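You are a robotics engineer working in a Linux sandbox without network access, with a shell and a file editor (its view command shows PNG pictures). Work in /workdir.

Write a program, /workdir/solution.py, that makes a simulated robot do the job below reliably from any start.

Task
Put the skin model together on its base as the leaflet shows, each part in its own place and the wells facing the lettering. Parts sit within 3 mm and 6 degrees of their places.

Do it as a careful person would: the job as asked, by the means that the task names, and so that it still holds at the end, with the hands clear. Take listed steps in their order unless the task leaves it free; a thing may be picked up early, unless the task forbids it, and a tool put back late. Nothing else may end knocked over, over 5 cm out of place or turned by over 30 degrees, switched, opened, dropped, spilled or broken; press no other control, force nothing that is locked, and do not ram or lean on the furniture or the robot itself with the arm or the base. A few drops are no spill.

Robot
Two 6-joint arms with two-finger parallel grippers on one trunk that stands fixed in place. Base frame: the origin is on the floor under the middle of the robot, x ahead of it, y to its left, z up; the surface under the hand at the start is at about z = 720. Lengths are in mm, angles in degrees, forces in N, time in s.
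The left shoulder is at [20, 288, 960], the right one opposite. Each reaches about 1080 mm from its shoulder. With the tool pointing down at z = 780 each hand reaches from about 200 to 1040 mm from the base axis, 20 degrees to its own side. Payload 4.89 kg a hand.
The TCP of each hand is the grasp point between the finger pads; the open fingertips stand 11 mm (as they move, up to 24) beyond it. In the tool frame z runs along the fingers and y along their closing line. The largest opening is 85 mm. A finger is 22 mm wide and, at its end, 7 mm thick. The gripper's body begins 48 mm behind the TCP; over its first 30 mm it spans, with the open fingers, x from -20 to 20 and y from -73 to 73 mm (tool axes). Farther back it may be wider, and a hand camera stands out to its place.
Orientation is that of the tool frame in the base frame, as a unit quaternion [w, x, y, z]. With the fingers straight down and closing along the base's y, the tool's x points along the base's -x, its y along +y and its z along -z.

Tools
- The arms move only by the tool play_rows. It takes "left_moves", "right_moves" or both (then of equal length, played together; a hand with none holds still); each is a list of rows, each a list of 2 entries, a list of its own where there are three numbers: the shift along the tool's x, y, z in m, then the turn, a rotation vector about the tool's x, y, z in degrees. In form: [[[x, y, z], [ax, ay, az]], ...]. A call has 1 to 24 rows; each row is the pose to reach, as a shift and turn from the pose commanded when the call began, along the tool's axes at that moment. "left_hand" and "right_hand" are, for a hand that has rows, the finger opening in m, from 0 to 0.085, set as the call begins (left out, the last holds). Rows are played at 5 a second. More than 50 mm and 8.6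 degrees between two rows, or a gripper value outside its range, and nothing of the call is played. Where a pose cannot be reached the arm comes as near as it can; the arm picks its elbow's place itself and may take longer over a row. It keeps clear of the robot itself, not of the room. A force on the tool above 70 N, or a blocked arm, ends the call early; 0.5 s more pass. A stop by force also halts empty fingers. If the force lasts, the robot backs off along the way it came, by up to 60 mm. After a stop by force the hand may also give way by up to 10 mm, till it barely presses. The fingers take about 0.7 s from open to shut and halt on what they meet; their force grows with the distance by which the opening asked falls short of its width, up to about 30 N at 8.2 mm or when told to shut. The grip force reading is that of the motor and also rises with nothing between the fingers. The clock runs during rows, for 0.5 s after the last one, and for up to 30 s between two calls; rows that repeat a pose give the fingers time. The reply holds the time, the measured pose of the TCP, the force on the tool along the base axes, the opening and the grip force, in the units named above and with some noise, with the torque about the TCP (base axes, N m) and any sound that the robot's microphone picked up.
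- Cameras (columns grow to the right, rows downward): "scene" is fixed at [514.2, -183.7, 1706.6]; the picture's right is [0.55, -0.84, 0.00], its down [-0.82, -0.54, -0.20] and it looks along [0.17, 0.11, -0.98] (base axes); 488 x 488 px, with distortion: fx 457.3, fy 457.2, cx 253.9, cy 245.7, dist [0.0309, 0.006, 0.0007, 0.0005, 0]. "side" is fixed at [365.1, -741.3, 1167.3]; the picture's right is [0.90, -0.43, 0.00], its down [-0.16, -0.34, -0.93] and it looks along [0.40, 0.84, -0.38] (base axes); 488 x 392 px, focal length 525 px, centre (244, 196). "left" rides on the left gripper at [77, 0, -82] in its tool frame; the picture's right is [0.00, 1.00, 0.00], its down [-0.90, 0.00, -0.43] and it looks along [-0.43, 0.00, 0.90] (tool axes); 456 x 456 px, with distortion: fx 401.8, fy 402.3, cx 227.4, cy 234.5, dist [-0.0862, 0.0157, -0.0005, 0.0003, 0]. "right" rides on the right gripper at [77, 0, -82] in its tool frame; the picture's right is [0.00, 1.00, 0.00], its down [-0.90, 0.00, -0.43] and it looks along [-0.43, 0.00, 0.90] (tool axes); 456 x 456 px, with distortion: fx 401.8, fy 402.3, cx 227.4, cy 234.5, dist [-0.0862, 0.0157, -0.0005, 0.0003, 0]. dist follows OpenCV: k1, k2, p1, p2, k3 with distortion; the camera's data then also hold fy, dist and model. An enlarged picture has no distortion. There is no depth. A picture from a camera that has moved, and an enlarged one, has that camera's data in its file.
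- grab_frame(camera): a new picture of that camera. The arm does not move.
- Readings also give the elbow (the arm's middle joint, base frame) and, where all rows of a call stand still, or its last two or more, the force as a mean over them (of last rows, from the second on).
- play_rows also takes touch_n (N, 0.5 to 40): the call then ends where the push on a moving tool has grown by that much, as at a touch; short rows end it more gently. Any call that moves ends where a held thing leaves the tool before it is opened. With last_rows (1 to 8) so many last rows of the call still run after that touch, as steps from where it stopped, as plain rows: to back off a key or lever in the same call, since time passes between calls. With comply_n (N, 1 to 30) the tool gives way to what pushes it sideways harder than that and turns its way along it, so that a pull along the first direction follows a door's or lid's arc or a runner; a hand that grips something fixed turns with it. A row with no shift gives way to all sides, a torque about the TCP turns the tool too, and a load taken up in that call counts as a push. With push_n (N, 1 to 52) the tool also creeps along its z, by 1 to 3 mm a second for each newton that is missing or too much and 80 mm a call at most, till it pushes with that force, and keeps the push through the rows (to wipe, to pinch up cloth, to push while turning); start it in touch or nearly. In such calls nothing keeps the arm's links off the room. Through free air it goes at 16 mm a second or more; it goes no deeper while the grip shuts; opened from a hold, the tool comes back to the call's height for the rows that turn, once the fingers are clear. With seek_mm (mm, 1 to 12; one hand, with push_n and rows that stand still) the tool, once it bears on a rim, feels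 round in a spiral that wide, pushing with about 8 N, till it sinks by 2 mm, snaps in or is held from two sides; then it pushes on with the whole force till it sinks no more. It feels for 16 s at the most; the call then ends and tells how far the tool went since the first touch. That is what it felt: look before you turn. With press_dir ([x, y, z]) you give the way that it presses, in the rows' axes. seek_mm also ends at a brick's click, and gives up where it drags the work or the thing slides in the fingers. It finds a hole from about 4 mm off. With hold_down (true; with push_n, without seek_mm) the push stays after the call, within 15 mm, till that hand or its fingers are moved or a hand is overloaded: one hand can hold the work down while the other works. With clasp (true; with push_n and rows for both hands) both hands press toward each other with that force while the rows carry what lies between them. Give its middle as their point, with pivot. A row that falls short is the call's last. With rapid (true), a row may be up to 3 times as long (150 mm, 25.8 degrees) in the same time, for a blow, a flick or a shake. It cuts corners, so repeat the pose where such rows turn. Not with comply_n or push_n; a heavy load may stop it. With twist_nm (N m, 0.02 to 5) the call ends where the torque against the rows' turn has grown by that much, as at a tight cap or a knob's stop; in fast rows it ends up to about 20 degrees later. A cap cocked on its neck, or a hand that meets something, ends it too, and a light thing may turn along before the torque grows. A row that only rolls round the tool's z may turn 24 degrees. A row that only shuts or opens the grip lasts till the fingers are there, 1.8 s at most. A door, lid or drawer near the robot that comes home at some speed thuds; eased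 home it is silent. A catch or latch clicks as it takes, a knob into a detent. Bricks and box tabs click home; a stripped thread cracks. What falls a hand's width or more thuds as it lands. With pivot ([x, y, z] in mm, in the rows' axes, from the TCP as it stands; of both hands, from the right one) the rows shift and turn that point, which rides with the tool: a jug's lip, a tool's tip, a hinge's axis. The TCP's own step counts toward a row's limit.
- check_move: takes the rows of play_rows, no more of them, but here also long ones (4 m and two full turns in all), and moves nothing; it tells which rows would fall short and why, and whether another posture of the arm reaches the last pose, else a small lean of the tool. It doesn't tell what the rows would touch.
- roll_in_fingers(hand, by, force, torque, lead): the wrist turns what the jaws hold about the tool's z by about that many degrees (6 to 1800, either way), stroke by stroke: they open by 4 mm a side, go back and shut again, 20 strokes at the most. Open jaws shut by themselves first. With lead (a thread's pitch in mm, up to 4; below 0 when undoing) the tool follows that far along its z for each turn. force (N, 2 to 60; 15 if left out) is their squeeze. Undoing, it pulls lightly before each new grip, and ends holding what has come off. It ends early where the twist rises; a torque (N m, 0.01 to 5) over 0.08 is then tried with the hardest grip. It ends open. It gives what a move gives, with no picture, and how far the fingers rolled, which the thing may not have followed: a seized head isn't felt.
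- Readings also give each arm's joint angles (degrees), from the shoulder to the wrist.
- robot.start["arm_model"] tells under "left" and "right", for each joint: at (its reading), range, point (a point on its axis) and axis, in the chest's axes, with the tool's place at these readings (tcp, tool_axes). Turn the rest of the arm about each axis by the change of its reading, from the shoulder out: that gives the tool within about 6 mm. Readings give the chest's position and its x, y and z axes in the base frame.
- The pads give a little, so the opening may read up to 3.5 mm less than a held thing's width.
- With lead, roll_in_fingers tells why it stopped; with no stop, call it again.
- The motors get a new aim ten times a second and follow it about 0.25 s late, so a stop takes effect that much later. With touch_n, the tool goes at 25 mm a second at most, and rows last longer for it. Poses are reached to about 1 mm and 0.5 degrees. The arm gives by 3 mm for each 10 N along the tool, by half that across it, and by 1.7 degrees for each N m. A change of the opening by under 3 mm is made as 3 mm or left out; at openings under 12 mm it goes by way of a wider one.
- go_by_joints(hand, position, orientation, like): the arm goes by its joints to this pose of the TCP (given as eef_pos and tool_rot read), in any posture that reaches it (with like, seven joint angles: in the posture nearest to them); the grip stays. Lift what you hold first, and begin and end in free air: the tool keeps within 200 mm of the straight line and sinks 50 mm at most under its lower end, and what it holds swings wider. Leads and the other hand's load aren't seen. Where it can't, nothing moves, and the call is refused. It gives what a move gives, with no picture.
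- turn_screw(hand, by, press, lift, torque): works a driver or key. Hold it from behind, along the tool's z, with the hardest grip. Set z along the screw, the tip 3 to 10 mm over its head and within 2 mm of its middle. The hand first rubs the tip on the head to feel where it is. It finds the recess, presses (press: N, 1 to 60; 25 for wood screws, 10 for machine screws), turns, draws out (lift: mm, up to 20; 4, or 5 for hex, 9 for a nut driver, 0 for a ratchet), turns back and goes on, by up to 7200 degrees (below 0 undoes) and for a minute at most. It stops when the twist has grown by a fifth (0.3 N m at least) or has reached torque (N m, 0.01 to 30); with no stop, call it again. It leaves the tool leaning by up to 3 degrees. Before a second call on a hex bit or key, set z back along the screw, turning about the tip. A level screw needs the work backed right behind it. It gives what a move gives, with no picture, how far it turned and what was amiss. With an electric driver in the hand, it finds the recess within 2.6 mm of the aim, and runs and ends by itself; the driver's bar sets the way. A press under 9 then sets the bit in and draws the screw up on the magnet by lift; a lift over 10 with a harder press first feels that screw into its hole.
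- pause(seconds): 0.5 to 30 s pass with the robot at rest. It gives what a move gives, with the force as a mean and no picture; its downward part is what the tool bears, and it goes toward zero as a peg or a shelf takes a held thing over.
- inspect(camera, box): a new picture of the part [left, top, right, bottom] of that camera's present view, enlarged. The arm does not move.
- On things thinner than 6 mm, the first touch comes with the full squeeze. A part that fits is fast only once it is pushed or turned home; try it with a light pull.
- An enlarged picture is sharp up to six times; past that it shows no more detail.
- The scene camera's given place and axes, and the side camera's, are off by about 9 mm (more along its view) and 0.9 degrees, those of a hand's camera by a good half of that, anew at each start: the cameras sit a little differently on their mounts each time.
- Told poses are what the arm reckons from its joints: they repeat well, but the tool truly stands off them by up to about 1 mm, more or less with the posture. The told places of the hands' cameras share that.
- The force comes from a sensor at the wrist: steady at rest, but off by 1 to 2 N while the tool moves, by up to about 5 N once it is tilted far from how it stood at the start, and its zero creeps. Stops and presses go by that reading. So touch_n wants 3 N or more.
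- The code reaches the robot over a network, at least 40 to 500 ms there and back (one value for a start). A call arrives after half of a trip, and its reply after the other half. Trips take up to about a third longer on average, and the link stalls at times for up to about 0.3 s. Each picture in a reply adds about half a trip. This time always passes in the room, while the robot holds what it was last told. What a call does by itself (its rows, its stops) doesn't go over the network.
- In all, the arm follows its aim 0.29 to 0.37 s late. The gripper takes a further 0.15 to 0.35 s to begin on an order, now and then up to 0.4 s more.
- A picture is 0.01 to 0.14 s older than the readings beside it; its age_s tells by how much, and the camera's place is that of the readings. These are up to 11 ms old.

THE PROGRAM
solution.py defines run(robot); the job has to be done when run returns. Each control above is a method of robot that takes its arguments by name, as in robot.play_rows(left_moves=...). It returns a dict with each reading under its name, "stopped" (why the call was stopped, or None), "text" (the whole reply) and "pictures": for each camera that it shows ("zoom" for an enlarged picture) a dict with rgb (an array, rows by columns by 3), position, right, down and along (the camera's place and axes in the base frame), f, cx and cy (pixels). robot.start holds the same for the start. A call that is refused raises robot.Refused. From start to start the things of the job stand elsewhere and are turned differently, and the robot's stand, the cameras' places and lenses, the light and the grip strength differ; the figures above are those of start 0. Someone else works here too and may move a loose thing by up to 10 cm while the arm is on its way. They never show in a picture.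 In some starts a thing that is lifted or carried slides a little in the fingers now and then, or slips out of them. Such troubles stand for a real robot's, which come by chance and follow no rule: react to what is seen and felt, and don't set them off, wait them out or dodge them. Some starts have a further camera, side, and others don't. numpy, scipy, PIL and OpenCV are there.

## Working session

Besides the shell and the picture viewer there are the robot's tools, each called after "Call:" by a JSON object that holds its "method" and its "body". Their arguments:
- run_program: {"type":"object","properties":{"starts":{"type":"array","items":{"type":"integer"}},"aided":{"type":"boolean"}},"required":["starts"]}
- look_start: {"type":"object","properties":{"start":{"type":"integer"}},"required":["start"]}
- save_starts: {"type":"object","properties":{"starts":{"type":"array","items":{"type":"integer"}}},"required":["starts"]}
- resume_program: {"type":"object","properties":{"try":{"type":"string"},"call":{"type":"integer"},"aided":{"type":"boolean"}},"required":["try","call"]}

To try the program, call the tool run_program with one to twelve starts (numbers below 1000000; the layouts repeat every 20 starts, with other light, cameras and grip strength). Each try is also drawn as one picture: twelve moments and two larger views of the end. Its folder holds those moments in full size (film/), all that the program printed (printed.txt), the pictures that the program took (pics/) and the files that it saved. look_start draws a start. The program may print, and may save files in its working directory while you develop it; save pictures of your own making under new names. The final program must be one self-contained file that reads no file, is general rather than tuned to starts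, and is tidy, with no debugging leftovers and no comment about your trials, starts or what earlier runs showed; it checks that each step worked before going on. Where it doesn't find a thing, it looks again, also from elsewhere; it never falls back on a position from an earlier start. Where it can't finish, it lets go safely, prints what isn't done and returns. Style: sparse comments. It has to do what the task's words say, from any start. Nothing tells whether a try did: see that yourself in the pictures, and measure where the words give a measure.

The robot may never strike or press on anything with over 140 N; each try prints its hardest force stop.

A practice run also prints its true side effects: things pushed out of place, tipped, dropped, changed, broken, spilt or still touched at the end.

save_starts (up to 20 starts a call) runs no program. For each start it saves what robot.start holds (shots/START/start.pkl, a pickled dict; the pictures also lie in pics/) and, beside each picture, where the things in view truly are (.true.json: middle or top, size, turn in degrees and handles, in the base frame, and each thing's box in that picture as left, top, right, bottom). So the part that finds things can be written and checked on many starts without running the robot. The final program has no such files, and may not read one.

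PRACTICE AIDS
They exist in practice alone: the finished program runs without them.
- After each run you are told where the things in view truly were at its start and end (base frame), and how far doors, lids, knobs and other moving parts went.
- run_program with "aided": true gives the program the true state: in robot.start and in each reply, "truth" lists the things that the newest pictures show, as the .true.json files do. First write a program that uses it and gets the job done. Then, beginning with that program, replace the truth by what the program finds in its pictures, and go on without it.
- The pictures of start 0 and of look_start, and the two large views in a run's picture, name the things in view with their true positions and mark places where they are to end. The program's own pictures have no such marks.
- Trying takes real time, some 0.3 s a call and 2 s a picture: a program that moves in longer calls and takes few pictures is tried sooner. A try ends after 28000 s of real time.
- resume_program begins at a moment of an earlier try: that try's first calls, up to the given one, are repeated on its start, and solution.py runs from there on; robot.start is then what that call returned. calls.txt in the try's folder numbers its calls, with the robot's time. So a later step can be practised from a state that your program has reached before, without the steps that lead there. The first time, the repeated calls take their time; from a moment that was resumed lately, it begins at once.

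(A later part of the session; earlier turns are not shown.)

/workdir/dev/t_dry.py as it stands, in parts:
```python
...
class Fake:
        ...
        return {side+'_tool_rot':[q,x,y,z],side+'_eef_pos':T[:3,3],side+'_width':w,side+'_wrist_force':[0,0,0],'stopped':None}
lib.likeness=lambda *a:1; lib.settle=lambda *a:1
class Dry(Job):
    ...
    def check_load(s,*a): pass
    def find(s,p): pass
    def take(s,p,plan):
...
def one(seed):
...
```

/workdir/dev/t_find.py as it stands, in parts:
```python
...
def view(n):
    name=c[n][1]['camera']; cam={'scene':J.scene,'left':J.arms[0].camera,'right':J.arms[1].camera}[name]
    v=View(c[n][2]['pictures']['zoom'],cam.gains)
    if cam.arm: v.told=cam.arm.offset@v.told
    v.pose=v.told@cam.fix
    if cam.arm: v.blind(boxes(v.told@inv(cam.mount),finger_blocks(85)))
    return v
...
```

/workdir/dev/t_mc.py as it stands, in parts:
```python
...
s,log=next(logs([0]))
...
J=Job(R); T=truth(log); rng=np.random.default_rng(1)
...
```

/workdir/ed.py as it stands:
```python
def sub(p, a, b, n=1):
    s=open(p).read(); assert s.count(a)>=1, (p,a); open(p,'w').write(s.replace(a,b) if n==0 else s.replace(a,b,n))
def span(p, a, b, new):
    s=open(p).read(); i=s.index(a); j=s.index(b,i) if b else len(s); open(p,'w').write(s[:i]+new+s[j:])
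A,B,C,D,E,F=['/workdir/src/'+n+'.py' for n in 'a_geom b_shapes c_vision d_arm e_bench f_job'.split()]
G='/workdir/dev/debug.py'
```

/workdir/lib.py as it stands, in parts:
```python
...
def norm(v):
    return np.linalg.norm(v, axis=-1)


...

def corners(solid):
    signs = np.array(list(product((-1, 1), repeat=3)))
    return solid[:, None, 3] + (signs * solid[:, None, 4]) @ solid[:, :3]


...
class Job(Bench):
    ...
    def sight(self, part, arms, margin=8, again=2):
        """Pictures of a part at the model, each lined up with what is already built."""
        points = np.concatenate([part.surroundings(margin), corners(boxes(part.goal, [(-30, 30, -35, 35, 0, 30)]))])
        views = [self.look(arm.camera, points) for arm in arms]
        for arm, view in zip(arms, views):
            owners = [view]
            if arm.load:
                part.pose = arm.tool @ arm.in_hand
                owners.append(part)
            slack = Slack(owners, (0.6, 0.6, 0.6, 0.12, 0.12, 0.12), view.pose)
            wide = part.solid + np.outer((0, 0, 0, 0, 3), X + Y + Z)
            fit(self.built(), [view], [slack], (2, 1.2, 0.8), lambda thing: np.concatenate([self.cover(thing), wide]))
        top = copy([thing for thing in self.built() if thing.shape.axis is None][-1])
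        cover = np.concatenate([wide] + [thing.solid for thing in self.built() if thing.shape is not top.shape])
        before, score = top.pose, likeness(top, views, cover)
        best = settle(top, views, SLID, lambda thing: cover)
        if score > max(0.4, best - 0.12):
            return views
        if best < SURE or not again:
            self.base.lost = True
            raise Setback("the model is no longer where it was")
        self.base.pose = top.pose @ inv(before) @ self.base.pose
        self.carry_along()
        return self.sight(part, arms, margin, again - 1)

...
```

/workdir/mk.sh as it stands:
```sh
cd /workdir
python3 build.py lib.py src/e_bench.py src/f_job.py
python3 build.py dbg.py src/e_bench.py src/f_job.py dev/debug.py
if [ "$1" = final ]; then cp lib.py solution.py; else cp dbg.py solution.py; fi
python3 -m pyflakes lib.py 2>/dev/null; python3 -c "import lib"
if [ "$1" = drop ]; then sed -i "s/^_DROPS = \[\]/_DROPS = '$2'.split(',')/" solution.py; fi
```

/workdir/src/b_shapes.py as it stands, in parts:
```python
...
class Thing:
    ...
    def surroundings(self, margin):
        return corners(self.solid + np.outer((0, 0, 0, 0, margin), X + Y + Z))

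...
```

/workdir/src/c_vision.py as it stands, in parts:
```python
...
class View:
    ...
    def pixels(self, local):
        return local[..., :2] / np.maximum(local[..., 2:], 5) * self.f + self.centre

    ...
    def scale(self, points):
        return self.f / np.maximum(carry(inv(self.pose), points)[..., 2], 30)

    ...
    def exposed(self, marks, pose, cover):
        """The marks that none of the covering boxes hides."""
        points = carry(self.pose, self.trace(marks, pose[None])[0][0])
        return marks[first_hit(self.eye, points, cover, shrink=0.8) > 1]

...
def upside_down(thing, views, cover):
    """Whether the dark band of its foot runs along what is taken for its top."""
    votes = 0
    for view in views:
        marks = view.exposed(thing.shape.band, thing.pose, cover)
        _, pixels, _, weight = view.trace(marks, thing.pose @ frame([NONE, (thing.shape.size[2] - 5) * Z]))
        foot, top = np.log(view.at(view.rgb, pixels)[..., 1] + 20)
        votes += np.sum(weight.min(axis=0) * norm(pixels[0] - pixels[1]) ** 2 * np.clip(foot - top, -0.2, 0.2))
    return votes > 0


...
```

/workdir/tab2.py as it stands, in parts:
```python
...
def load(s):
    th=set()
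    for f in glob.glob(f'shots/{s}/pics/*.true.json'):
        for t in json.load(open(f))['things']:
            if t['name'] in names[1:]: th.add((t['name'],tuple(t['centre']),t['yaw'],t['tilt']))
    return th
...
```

```bash
cd /workdir && ls -d runs/0{1[2-9],2}*_start* | wc -l; for f in runs/0{1[2-9],2}*/log.txt; do grep -B1 "slipped out" $f | grep -v "^--" | paste - - | sed 's/.*play \([a-z]*\) \(\[[^]]*\]\).*SETBACK the \(.*\) slipped.*/\3 \2/' | grep -v SETB | sed "s|$| ${f:5:11}|"; done | sort | awk '{k=$1; c[k]++; if(k=="epidermis")print} END{for(k in c) printf "%s:%d ",k,c[k]; print ""}'
```

```text
85
epidermis [482.1, 54.2, 879.9] 027_start92
epidermis [755.5, 11.5, 897.5] 025_start73
epidermis [784.8, -83.5, 843.3] 025_start73
epidermis [791.8, -71.4, 897.4] 022_start90
epidermis [798.5, -79.6, 860.2] 022_start79
epidermis [848.4, -33.2, 883.6] 027_start73
vein:1 left:7 right:12 nerve:12 sweat:9 fat:8 artery:2 epidermis:6 dermis:6 
```

```bash
cd /workdir && cat > e6.py <<'E'
from ed import *
sub(A,'''def corners(solid):''','''def grown(solid, margin):
    return solid + np.outer((0, 0, 0, 0, margin), X + Y + Z)


def corners(solid):''')
sub(B,"corners(self.solid + np.outer((0, 0, 0, 0, margin), X + Y + Z))","corners(grown(self.solid, margin))")
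sub(F,'''            wide = part.solid + np.outer((0, 0, 0, 0, 3), X + Y + Z)
''','''            wide = grown(part.solid, 3)
''')
sub(C,"view.exposed(thing.shape.band, thing.pose, cover)","view.exposed(thing.shape.band, thing.pose, grown(cover, 2))")
sub(C,'''        votes += np.sum(weight.min(axis=0) * norm(pixels[0] - pixels[1]) ** 2 * np.clip(foot - top, -0.2, 0.2))
    return votes > 0
''','''        apart = norm(pixels[0] - pixels[1]) / view.scale(thing.middle)
        votes += np.sum(weight.min(axis=0) * apart ** 2 * np.clip(foot - top, -0.2, 0.2))
    return votes > 15
''')
E
PYTHONPATH=. python3 e6.py && sh mk.sh && cat > dev/t_slip.py <<'E'
"""Kinematic dry run with slips at random rows: t_slip.py seed count"""
import t_dry
from t_dry import *
_p=Fake.play_rows
def pr(s,**k):
    arm=s.J.arms['right_moves' in k]; key=arm.side+'_moves'
    if arm.load and len(k[key])>3 and 'touch_n' not in k and arm.load.name not in s.J.__dict__.setdefault('slipped',{}) and dice.random()<0.5:
        k[key]=k[key][:dice.integers(1,len(k[key]))]; s.J.slipped[arm.load.name]=s.J.took; span,s.span=s.span,0
        r=_p(s,**k); r[arm.side+'_width']=max(0,span-14); r['stopped']='left'; return r
    return _p(s,**k)
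Fake.play_rows=pr
_t=Dry.take
def tk(s,p,plan): s.took=p.pose; _t(s,p,plan)
Dry.take=tk
def fd(s,p):
    q=s.__dict__.setdefault('slipped',{}).get(p.name)
    if q is not None: p.pose=q; s.slipped[p.name]=None
Dry.find=fd; Dry.trim=lambda s,v:None
_a=Dry.attempt
def at(s,*a,**k):
    r=_a(s,*a,**k); s.notes=[n for n in s.notes if 'slipped' not in n]; return r
Dry.attempt=at
a,n=int(sys.argv[1]),int(sys.argv[2]); t0=time.time()
for seed in range(a,a+n): dice=np.random.default_rng(seed+999); one(seed)
print('done',a,n,'%.0fs'%(time.time()-t0))
E
cd dev; sed -i 's/^lib.likeness=lambda \*a:1;/lib.upside_down=lambda *a:False; lib.likeness=lambda *a:1;/; s/^    def find(s,p): pass/    def find(s,p): pass\n    def trim(s,v): pass/' t_dry.py; (OMP_NUM_THREADS=1 timeout 500 python3 t_slip.py 0 20 > /tmp/s1.txt 2>&1 & OMP_NUM_THREADS=1 timeout 500 python3 t_slip.py 20 20 > /tmp/s2.txt 2>&1; wait); cat /tmp/s1.txt /tmp/s2.txt | cut -c1-220
```

```text
done 0 20 254s
done 20 20 283s
```

```bash
cd /workdir && ls && cat mk.sh && wc -l src/*.py && cat src/a_geom.py src/b_shapes.py
```

```text
build.py
c0.npy
dbg.py
dev
e1.py
e2.py
e3.py
e4.py
e5.py
e6.py
ed.py
k.sh
l.sh
lib.py
lib0.py
m.py
meas.py
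meas2.py
mk.sh
mont.py
o.py
pics
q.sh
runs
shots
solution.py
src
src_v1
src_v2
start0
tab.py
tab2.py
v
cd /workdir
python3 build.py lib.py src/e_bench.py src/f_job.py
python3 build.py dbg.py src/e_bench.py src/f_job.py dev/debug.py
if [ "$1" = final ]; then cp lib.py solution.py; else cp dbg.py solution.py; fi
python3 -m pyflakes lib.py 2>/dev/null; python3 -c "import lib"
if [ "$1" = drop ]; then sed -i "s/^_DROPS = \[\]/_DROPS = '$2'.split(',')/" solution.py; fi
  189 src/a_geom.py
  320 src/b_shapes.py
  338 src/c_vision.py
  107 src/d_arm.py
  328 src/e_bench.py
  388 src/f_job.py
 1670 total
"""Put the skin model together on its base.

Every thing is known by its shape and found by fitting that shape to camera pictures.
Lengths are in mm, angles in degrees; a pose is a 4 x 4 matrix in the base frame.
"""
from collections import namedtuple
from copy import copy
from functools import partial
from itertools import permutations, product, takewhile

import cv2
import numpy as np
from scipy.spatial.transform import Rotation

X, Y, Z = np.eye(3)
NONE = np.zeros(3)
NO_BOXES = np.empty((0, 5, 3))
TABLE = 720.0
BOARD_HEIGHT, BASE_HEIGHT, POST_TOP = 8.0, 22.0, 96.0
POSTS = ((12, 64), (12, -64))
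WELLS = ((-22.5, 42), (-22.5, 14), (-22.5, -14), (-22.5, -42))
WELL_DEPTH = 24.0
GROOVES = (16, -16)
BOARD_AHEAD = 60.0
LEAFLET_FOOT, LEAFLET_LEAN, LEAFLET = 177.0, 25.0, (0, 30, -215, 215, 0, 300)
CLUTTER_HEIGHT, MODEL_HEIGHT = 62.0, 136.0
STEM = 4.3
OPEN = 85.0
SAG = 12.0
GIVE = 0.2
SURE, GOOD = 0.76, 0.84
TRIES = 20

# Hue, its tolerance and the least saturation.
HUES = {
    "red": (2, 13, 0.45), "blue": (215, 20, 0.4), "teal": (175, 22, 0.25), "purple": (290, 34, 0.25),
    "yellow": (51, 12, 0.35), "pink": (358, 17, 0.12), "tan": (29, 9, 0.25),
}


class Setback(Exception):
    """A step did not work; the part has to be looked for and tried again."""


# Geometry

def frame(at=NONE, turn=NONE):
    at, turn = np.broadcast_arrays(np.asarray(at, float), np.asarray(turn, float))
    pose = np.zeros(at.shape[:-1] + (4, 4))
    pose[..., :3, :3] = Rotation.from_rotvec(np.radians(turn)).as_matrix()
    pose[..., :3, 3] = at
    pose[..., 3, 3] = 1
    return pose


def from_axes(at, x, y, z):
    return frame(at, turn_of(np.column_stack([x, y, z])))


def turn_of(pose):
    return Rotation.from_matrix(pose[..., :3, :3]).as_rotvec(degrees=True)


def inv(pose):
    return np.linalg.inv(pose)


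def norm(v):
    return np.linalg.norm(v, axis=-1)


def unit(v):
    return v / np.maximum(norm(v), 1e-9)[..., None]


def angle(a, b):
    return np.degrees(np.arccos(np.clip(np.sum(a * b, axis=-1), -1, 1)))


def ramp(value, low, high):
    return np.clip((value - low) / (high - low), 0, 1)


def best_of(results):
    return max(results, key=lambda result: result[0])


def carry(pose, points):
    return np.asarray(points) @ pose[..., :3, :3].swapaxes(-1, -2) + pose[..., :3, 3]


def raised(pose, height):
    return frame(height * Z) @ pose


DOWN = frame(turn=180 * Y)


def attitude(tool):
    """Split a tool's orientation into its lean from straight down and its yaw."""
    lean = unit(np.cross(-Z, tool[..., :3, 2])) * angle(-Z, tool[..., :3, 2])[..., None]
    level = frame(turn=-lean) @ tool
    return lean, np.degrees(np.arctan2(-level[..., 0, 1], level[..., 1, 1]))


def blend(a, b, shares):
    """Tool poses between two; the yaw never passes through the wrist's dead side."""
    (lean_a, yaw_a), (lean_b, yaw_b) = attitude(a), attitude(b)
    s = np.asarray(shares)[:, None]
    leaned = frame(a[:3, 3] + s * (b[:3, 3] - a[:3, 3]), lean_a + s * (lean_b - lean_a))
    return leaned @ frame(turn=(yaw_a + s * (yaw_b - yaw_a)) * Z) @ DOWN


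def between(a, b, step):
    """Evenly spaced tool poses from one to the other, both included."""
    (lean_a, yaw_a), (lean_b, yaw_b) = attitude(a), attitude(b)
    turn = abs(yaw_b - yaw_a) + norm(lean_b - lean_a)
    return blend(a, b, np.linspace(0, 1, int(max(norm(b[:3, 3] - a[:3, 3]) / step, turn / 8.3)) + 2))


def boxes(pose, blocks):
    """Blocks (x0, x1, y0, y1, z0, z1) at a pose, each as rows: three axes, centre, half size."""
    limits = np.reshape(blocks, (-1, 3, 2))
    out = np.empty((len(limits), 5, 3))
    out[:, :3] = pose[:3, :3].T
    out[:, 3] = carry(pose, limits.mean(axis=2))
    out[:, 4] = np.ptp(limits, axis=2) / 2
    return out


def grown(solid, margin):
    return solid + np.outer((0, 0, 0, 0, margin), X + Y + Z)


def corners(solid):
    signs = np.array(list(product((-1, 1), repeat=3)))
    return solid[:, None, 3] + (signs * solid[:, None, 4]) @ solid[:, :3]


def gaps(first, second):
    """Separation of each box of the first set from each of the second; negative where they overlap."""
    a, b = np.broadcast_arrays(first[:, None], second[None])
    crossed = np.cross(a[:, :, :3, None], b[:, :, None, :3]).reshape(*a.shape[:2], 9, 3)
    crossed = np.where(norm(crossed)[..., None] > 1e-3, unit(crossed), Z)
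    axes = np.concatenate([a[:, :, :3], b[:, :, :3], crossed], axis=2)
    gap = np.abs(axes @ (a[:, :, 3] - b[:, :, 3])[..., None])
    for box in (a, b):
        gap -= np.abs(axes @ box[:, :, :3].swapaxes(2, 3)) @ box[:, :, 4, :, None]
    return gap.max(axis=(2, 3))


def clearance(solid, obstacles):
    """The least gap between two sets of boxes, up to 40."""
    points, others = corners(solid).reshape(-1, 3), corners(obstacles)
    apart = np.maximum(others.min(axis=1) - points.max(axis=0), points.min(axis=0) - others.max(axis=1))
    return gaps(solid, obstacles[apart.max(axis=1) < 40]).min(initial=40)


def first_hit(eye, points, solid, shrink=0.0):
    """The share of the way from the eye to each point at which a box is met, or infinity."""
    start = np.einsum("bij,bj->bi", solid[:, :3], eye - solid[:, 3])
    way = np.einsum("bij,nj->nbi", solid[:, :3], points - eye) + 1e-9
    half = solid[:, 4] - shrink
    one, two = (-half - start) / way, (half - start) / way
    enter, leave = np.minimum(one, two).max(axis=2), np.maximum(one, two).min(axis=2)
    return np.where((enter < leave) & (enter > 0), enter, np.inf).min(axis=1, initial=np.inf)


def finger_length(width):
    return np.sqrt(57 ** 2 - ((width - 12) / 2) ** 2) - 32.7


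def finger_blocks(width):
    tip, face = finger_length(width), width / 2
    finger = ((11, 0, 7.5, 0, 38), (7.5, 7.5, 13.5, 6, 38), (15, 0, 31, 38, 58), (20, -8, 12, 42, 58))
    return [(-half, half, side * (face + inner), side * (face + outer), tip - far, tip - near)
            for half, inner, outer, near, far in finger for side in (1, -1)]


def palm_blocks(width):
    tip, links, knuckles = finger_length(width), min(width / 2 + 44, 74), min(width / 6 + 65, 74)
    return [(-20, 20, -links, links, tip - 75, tip - 58), (-20, 20, -knuckles, knuckles, -100, tip - 75),
            (-58, 42, -42, 42, -170, -82), (62, 108, -16, 16, -125, -78)]


def hand_blocks(width):
    return finger_blocks(width) + palm_blocks(width)


# Shapes

Grip = namedtuple("Grip", "pose span opening cost")


class Shape:
    """What a thing looks like, the room it takes and the ways to hold it.

    A mark is a row: point, tangent, two normals that both have to face the eye, the radius by
    which a round outline stands off the point, and a weight. Edges are marks; so is paint,
    where a negative weight means that the colour must be absent, and a dark band round the foot.
    """

    def __init__(self, kind, size, spacing):
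        self.kind, self.size, self.spacing = kind, np.array(size, float), spacing
        self.middle = self.size[2] / 2 * Z
        self.radius = norm(self.size) / 2
        self.blocks = [(-size[0] / 2, size[0] / 2, -size[1] / 2, size[1] / 2, 0, size[2])]
        self.edges = self.band = np.empty((0, 14))
        self.paint = {}
        self.anchors = []
        self.grips = []
        self.axis = None
        self.least = {"dish": 0.75, "layer": 0.68, "peg": 0.54}.get(kind, 0.62)
        self.drop = {"vessel": 6.5, "peg": 4.0}.get(kind, 0.0)

    @staticmethod
    def marks(points, tangent, face=NONE, other=NONE, bulge=0.0, weight=1.0):
        rows = np.empty((len(points), 14))
        rows[:, 0:3], rows[:, 3:6], rows[:, 6:9], rows[:, 9:12] = points, tangent, face, other
        rows[:, 12], rows[:, 13] = bulge, weight
        return rows

    def along(self, a, b, **looks):
        a, b = np.array(a, float), np.array(b, float)
        count = max(2, round(norm(b - a) / self.spacing))
        return self.marks(a + np.outer((np.arange(count) + 0.5) / count, b - a), unit(b - a), **looks)

    def line(self, a, b, **looks):
        self.edges = np.vstack([self.edges, self.along(a, b, **looks)])

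    def tube(self, a, b, radius, **looks):
        for side in (1, -1):
            self.line(a, b, bulge=side * radius, **looks)

    def ring(self, centre, radius, face, rim=False, weight=1.0):
        turns = np.linspace(0, 2 * np.pi, 16, endpoint=False)
        out = np.outer(np.cos(turns), X) + np.outer(np.sin(turns), np.cross(face, X))
        for sides in ((face, NONE), (-face, out))[:1 + rim]:
            rows = self.marks(np.array(centre) + radius * out, np.cross(face, out), *sides, weight=weight)
            self.edges = np.vstack([self.edges, rows])

    def outline(self, rounding=0.0, side_weight=1.0):
        half = self.size / 2 - rounding
        for a, b in permutations((X, Y, Z, -X, -Y, -Z), 2):
            if a @ b == 0:
                centre, way = self.middle + (a + b) * half, np.cross(a, b) * half
                self.line(centre - way, centre + way, face=a, other=-b if rounding else NONE,
                          bulge=rounding, weight=1 if a[2] else side_weight)

    def notch(self, centre, half):
        self.edges = self.edges[np.any(np.abs(self.edges[:, :3] - centre) > half, axis=1)]

    def stripe(self, colour, a, b, **looks):
        self.paint[colour] = np.vstack([self.paint.get(colour, self.edges[:0]), self.along(a, b, **looks)])

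    def tube_paint(self, colour, a, b, radius):
        for side in (1, -1):
            self.stripe(colour, a, b, bulge=side * radius * 0.5)
            self.stripe(colour, a, b, bulge=side * (radius + 3), weight=-0.5)

    def grip(self, tip, closing, pointing, span, play, cost):
        for y in (closing, -closing):
            pose = from_axes(tip - finger_length(span) * pointing, np.cross(y, pointing), y, pointing)
            if clearance(boxes(pose, palm_blocks(span)), boxes(np.eye(4), self.blocks)) > 4:
                self.grips.append(Grip(pose, span, span + play, cost))

    def bar_grips(self, faces, depths, plays, shifts, leans):
        """Grips across a long thing, from above these faces."""
        for face, depth, play, shift, lean in product(faces, depths, plays, shifts, np.radians(leans)):
            sin, cos, closing = np.sin(lean), np.cos(lean), np.cross(Y, face)
            tip = self.middle + shift * Y + (abs(self.size @ face) / 2 - depth + 11 * abs(sin)) * face
            cost = 2.5 * depths.index(depth) + 0.3 * (play < plays[0]) + (shift / 20) ** 2
            self.grip(tip, closing, sin * Y - cos * face, abs(self.size @ closing), play, cost)

    def equals(self, pose):
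        """All poses in which the thing looks and fits the same."""
        if self.axis is None:
            return pose[None]
        level = np.cross(pose[2, :3], self.axis)
        spin = np.degrees(np.arctan2(level @ np.cross(self.axis, X), level @ X))
        if norm(level) < 0.1:
            spin = -np.degrees(np.arctan2(pose[1, 0], pose[0, 0]))
        spins = frame(turn=np.outer(spin + np.arange(0, 360, 15), self.axis))
        if self.kind == "vessel":
            spins = np.concatenate([spins, spins @ frame(turn=180 * Z)])
        return pose @ frame(self.middle) @ spins @ frame(-self.middle)

    def rests(self):
        """The ways it can lie on a level surface, the most handy first, with its middle above the origin."""
        turns = (NONE, 90 * X, -90 * X, 180 * Y, 90 * Y, -90 * Y)[:{"layer": 6, "peg": 2}.get(self.kind, 1)]
        turned = [frame(turn=turn) @ frame(-self.middle) for turn in turns]
        return [raised(pose, abs(pose[2, :3] @ self.size) / 2) for pose in turned]


def board_shape():
    shape = Shape("board", (310, 500, BOARD_HEIGHT), 12)
    shape.outline(rounding=1.5)
    shape.blocks += [(-105 - deep, -105 + deep, y - wide, y + wide, 8, 17)
                     for y in (-225, -175, 175, 225) for deep, wide in ((11, 5), (8.7, 8.7), (5, 11))]
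    shape.blocks += [(x - 4, x + 4, y - 12, y + 12, 8, 22) for x in (-45, 15) for y in (-200, 200)]
    for y in (-240, -115, 115, 240):
        shape.stripe("dark", (-145, y, 8), (30, y, 8))
    return shape


def base_shape():
    shape = Shape("base", (110, 190, BASE_HEIGHT), 4)
    shape.outline(rounding=3.8, side_weight=0.3)
    for x, y in POSTS:
        shape.tube((x, y, BASE_HEIGHT + 4), (x, y, POST_TOP - 3), 4)
        shape.ring((x, y, POST_TOP), 2.1, Z, weight=0.5)
        shape.blocks.append((x - 4, x + 4, y - 4, y + 4, BASE_HEIGHT, POST_TOP))
    for x in (-32, 45):
        shape.stripe("pale", (x, -88, BASE_HEIGHT), (x, 88, BASE_HEIGHT))
    for a, b in (((-70, -95), (-70, 95)), ((-55, 110), (55, 110)), ((-55, -110), (55, -110))):
        shape.stripe("dark", (*a, 0), (*b, 0))
    return shape


def dish_shape():
    shape = Shape("dish", (170, 170, 40), 6)
    for out, way in product((X, -X, Y, -Y), repeat=2):
        if np.cross(out, way)[2] > 0:
            for half in (85, 81):
                shape.line(half * (out - way) + 40 * Z, half * (out + way) + 40 * Z)
    shape.blocks.append((-75, 75, -75, 75, 40, 55))
    return shape


def layer_shape(height, colour):
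    shape = Shape("layer", (56, 152, height), 4)
    shape.outline(side_weight=0.3)
    for face, level in ((Z, height), (-Z, 0)):
        for x, y in POSTS:
            shape.ring((x, y, level - 0.7 * face[2]), 4.5, face)
        for x in (-8, 22):
            shape.stripe(colour, (x, -72, level), (x, 72, level), face=face)
    for face in (X, -X):
        shape.stripe(colour, shape.middle + 28 * face - 72 * Y, shape.middle + 28 * face + 72 * Y,
                     face=face, weight=0.3)
    deep = min(height - 3, 20)
    shape.bar_grips([Z], (deep, 8), (12, 7), (0, 14, -14, 28, -28), (0, 15, -15, 30, -30))
    shape.bar_grips([Z, -Z], (deep, 7, 4), [6], (0, 28, -28), [0])
    shape.bar_grips([Z, -Z, X, -X], [deep], [12], (0, 28, -28), (0, 45, -45))
    shape.anchors = [("hole", 4.5, [(x, y, z) for x, y in POSTS for z in (height, 0)]),
                     (colour, height / 2, [(0, y, height / 2) for y in range(-56, 57, 28)])]
    return shape


def fat_shape():
    shape = layer_shape(26, "yellow")
    for y in GROOVES:
        shape.notch((0, y, 26), (30, 7, 1))
        for side in (-6.3, 6.3):
            shape.line((-28, y + side, 26), (28, y + side, 26), face=Z)
    return shape


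def dermis_shape():
    shape = layer_shape(36, "pink")
    for y in GROOVES:
        shape.notch((0, y, 0), (30, 7, 1))
        for side in (-6.3, 6.3):
            shape.line((-28, y + side, 0), (28, y + side, 0), face=-Z)
    for x, y in WELLS:
        shape.ring((x, y, 35.2), 7.5, Z, weight=1.3)
        shape.notch((-30, y, 36), (2.5, 7, 1))
        for side in (-4.9, 4.9):
            shape.line((-28, y + side, 14), (-28, y + side, 34), face=-X, weight=0.4)
    return shape


def epidermis_shape():
    shape = layer_shape(13, "tan")
    for x, y in WELLS:
        shape.ring((x, y, 12.4), 3.5, Z)
        shape.ring((x, y, 0.6), 3.5, -Z)
    for face in (X, -X, Y, -Y):
        centre, way = face * shape.size / 2 + 2.5 * Z, np.cross(Z, face) * (shape.size / 2 - 3)
        shape.band = np.vstack([shape.band, shape.along(centre - way, centre + way, face=face)])
    return shape


def vessel_shape(colour):
    shape = Shape("vessel", (12, 84, 12), 3)
    shape.axis = Y
    shape.tube((0, -41, 6), (0, 41, 6), 6)
    shape.tube_paint(colour, (0, -40, 6), (0, 40, 6), 6)
    for end in (1, -1):
        shape.ring((0, 41.6 * end, 6), 5.8, end * Y, rim=True, weight=1.5)
        shape.stripe(colour, (0, 50 * end, 6), (0, 59 * end, 6), weight=-2)
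    shape.anchors = [(colour, 6, [(0, y, 6) for y in range(-32, 33, 16)])]
    shape.bar_grips([Z], [10], [8], (0, 20, -20, 42, -42), range(-30, 31, 10))
    return shape


def peg_shape(height, colour, stem_colour, profile, collar):
    shape = Shape("peg", (14, 14, height), 1.5)
    shape.axis = Z
    shape.blocks = [(-7, 7, -7, 7, 0, 21.5), (-2.2, 2.2, -2.2, 2.2, 21.5, height)]
    for z in np.arange(profile[0][0], profile[0][-1], 3):
        shape.tube(z * Z, (z + 3) * Z, np.interp(z + 1.5, *profile))
    shape.tube(24 * Z, (height - 2) * Z, STEM / 2, weight=min(1, 25 / (height - 26)))
    shape.ring(1.2 * Z, profile[1][0], -Z, rim=True)
    shape.ring(21.4 * Z, collar, Z, rim=True, weight=0.6)
    shape.ring((height - 1.3) * Z, 1.9, Z, rim=True, weight=0.3)
    shape.tube_paint(colour, 3 * Z, 20 * Z, 7)
    shape.stripe(stem_colour, 25 * Z, (height - 2) * Z)
    shape.anchors = [(colour, 7, [(0, 0, z) for z in (8, 12, 16, 20)])]
    if stem_colour == colour:
        for aside in (-6, -3, 0, 3, 6):
            shape.stripe(colour, (height + 4) * Z, (height + 10) * Z, bulge=aside, weight=-3)
        shape.stripe(colour, -7 * Z, -10 * Z, weight=-3)
    else:
        shape.anchors.append(("hole", 2.5, [(0, 0, z) for z in range(26, height, 8)]))
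    for lean in (0, 15, 40, 50, 70, 90):
        sin, cos = np.sin(np.radians(lean)), np.cos(np.radians(lean))
        beyond = 11 * cos if lean < 35 else 5.5
        start = max(25.5 if lean < 35 else 24, height - 32)
        corner = beyond * Y + (start + min((beyond + 7) * sin / max(cos, 0.01), 22 * sin)) * Z
        shape.grip(corner - 11 * (cos * Y + sin * Z), X, sin * Y - cos * Z, STEM, 11, lean / 200)
    for shift, (depth, play, cost) in product((0, 8, -8, -14), ((5, 10, 1), (5, 5, 2), (1.5, 5, 4))):
        shape.grip(depth * Y + (11 + shift) * Z, X, Y, 14, play, cost + abs(shift) / 8)
    for depth, shift in product((5, 2), (-5, 2)):
        shape.grip(depth * Y + (height + shift) * Z, X, Y, STEM, 8, 5 - depth / 3 + shift / 5)
    for depth, shift in product((4.5, 1.5), (0, 6, -6)):
        shape.grip(depth * Y + shift * X + shape.middle, Z, Y, height, 10, 8 - 1.5 * depth + abs(shift) / 6)
    return shape


class Thing:
    """A shape at a pose. A part also has a seat on a host, and heights at which it engages."""

    def __init__(self, name, shape, host=None, seat=None, stages=()):
        self.name, self.shape = name, shape
        self.host, self.seat, self.stages = host, seat, stages
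        self.pose = self.last_seen = None
        self.done = self.lost = False
        self.tries = 0
        self.mistaken = []

    @property
    def middle(self):
        return carry(self.pose, self.shape.middle)

    @property
    def solid(self):
        return boxes(self.pose, self.shape.blocks)

    @property
    def goal(self):
        return self.host.pose @ self.seat

    def level(self):
        """Its pose, spun so that the blocks of a round thing lie level."""
        return self.shape.equals(self.pose)[0]

    def flips(self):
        """Its pose after half a turn round each of its axes."""
        return self.pose @ frame(self.shape.middle, 180 * np.eye(3)) @ frame(-self.shape.middle)

    def lengthwise(self):
        axes = self.level()[:3, :3].T
        return unit(axes[np.argmax(self.shape.size * (np.abs(axes[:, 2]) < 0.7))] * (X + Y))

    def surroundings(self, margin):
        return corners(grown(self.solid, margin))

    def nearest(self, pose):
        """Of all poses that equal this one, that which takes the least turn to reach."""
        if self.shape.axis is None:
            return pose
        now, wanted = self.pose[:3, :3] @ self.shape.axis, pose[:3, :3] @ self.shape.axis
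        if self.shape.kind == "vessel" and now @ wanted < 0:
            wanted = -wanted
        turn = unit(np.cross(now, wanted)) * angle(now, wanted)
        return frame(carry(pose, self.shape.middle), turn) @ frame(-self.middle) @ self.pose

    def off(self, pose):
        """The shift and the angle between where it is and that pose."""
        return self.middle - carry(pose, self.shape.middle), norm(turn_of(self.pose @ inv(self.nearest(pose))))

    def tick_off(self):
        """Count it as done if it is in its seat."""
        if self.host.done:
            shift, turn = self.off(self.goal)
            if norm(shift) < (1.6 if self.shape.kind == "vessel" else 2.4) and turn < 4.5:
                self.pose, self.done, self.tries = self.goal, True, 0
        return self.done


def leaflet_parts(base):
    """The parts in the leaflet's order; the wells read HAIR SWEAT NERVE HAIR."""
    post = POST_TOP - BASE_HEIGHT
    fat = Thing("fat layer", fat_shape(), base, frame(BASE_HEIGHT * Z), (post,))
    dermis = Thing("dermis", dermis_shape(), base, frame((BASE_HEIGHT + 26) * Z), (post - 26,))
    epidermis = Thing("epidermis", epidermis_shape(), base, frame((BASE_HEIGHT + 62) * Z),
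                      (68 - WELL_DEPTH, post - 62))
    vessels = [Thing(name, vessel_shape(colour), fat, frame((0, y, 19.8), 90 * Z), (6,))
               for name, colour, y in zip(("artery", "vein"), ("red", "blue"), GROOVES)]
    hair = peg_shape(68, "cream", "dark", ((3, 6, 12, 18, 21), (6.8, 7, 5.8, 6.8, 7)), 7)
    gland = peg_shape(46, "teal", "teal", ((2, 17), (6.55, 6.55)), 5)
    nerve = peg_shape(40, "purple", "purple", ((2, 20), (6.6, 6.6)), 6.8)
    pegs = [Thing(name, shape, dermis, frame((*WELLS[well], 36 - WELL_DEPTH)), (WELL_DEPTH,))
            for name, shape, well in (("sweat gland", gland, 1), ("nerve ending", nerve, 2),
                                      ("left hair", hair, 0), ("right hair", hair, 3))]
    return [fat, *vessels, dermis, *pegs, epidermis]
```

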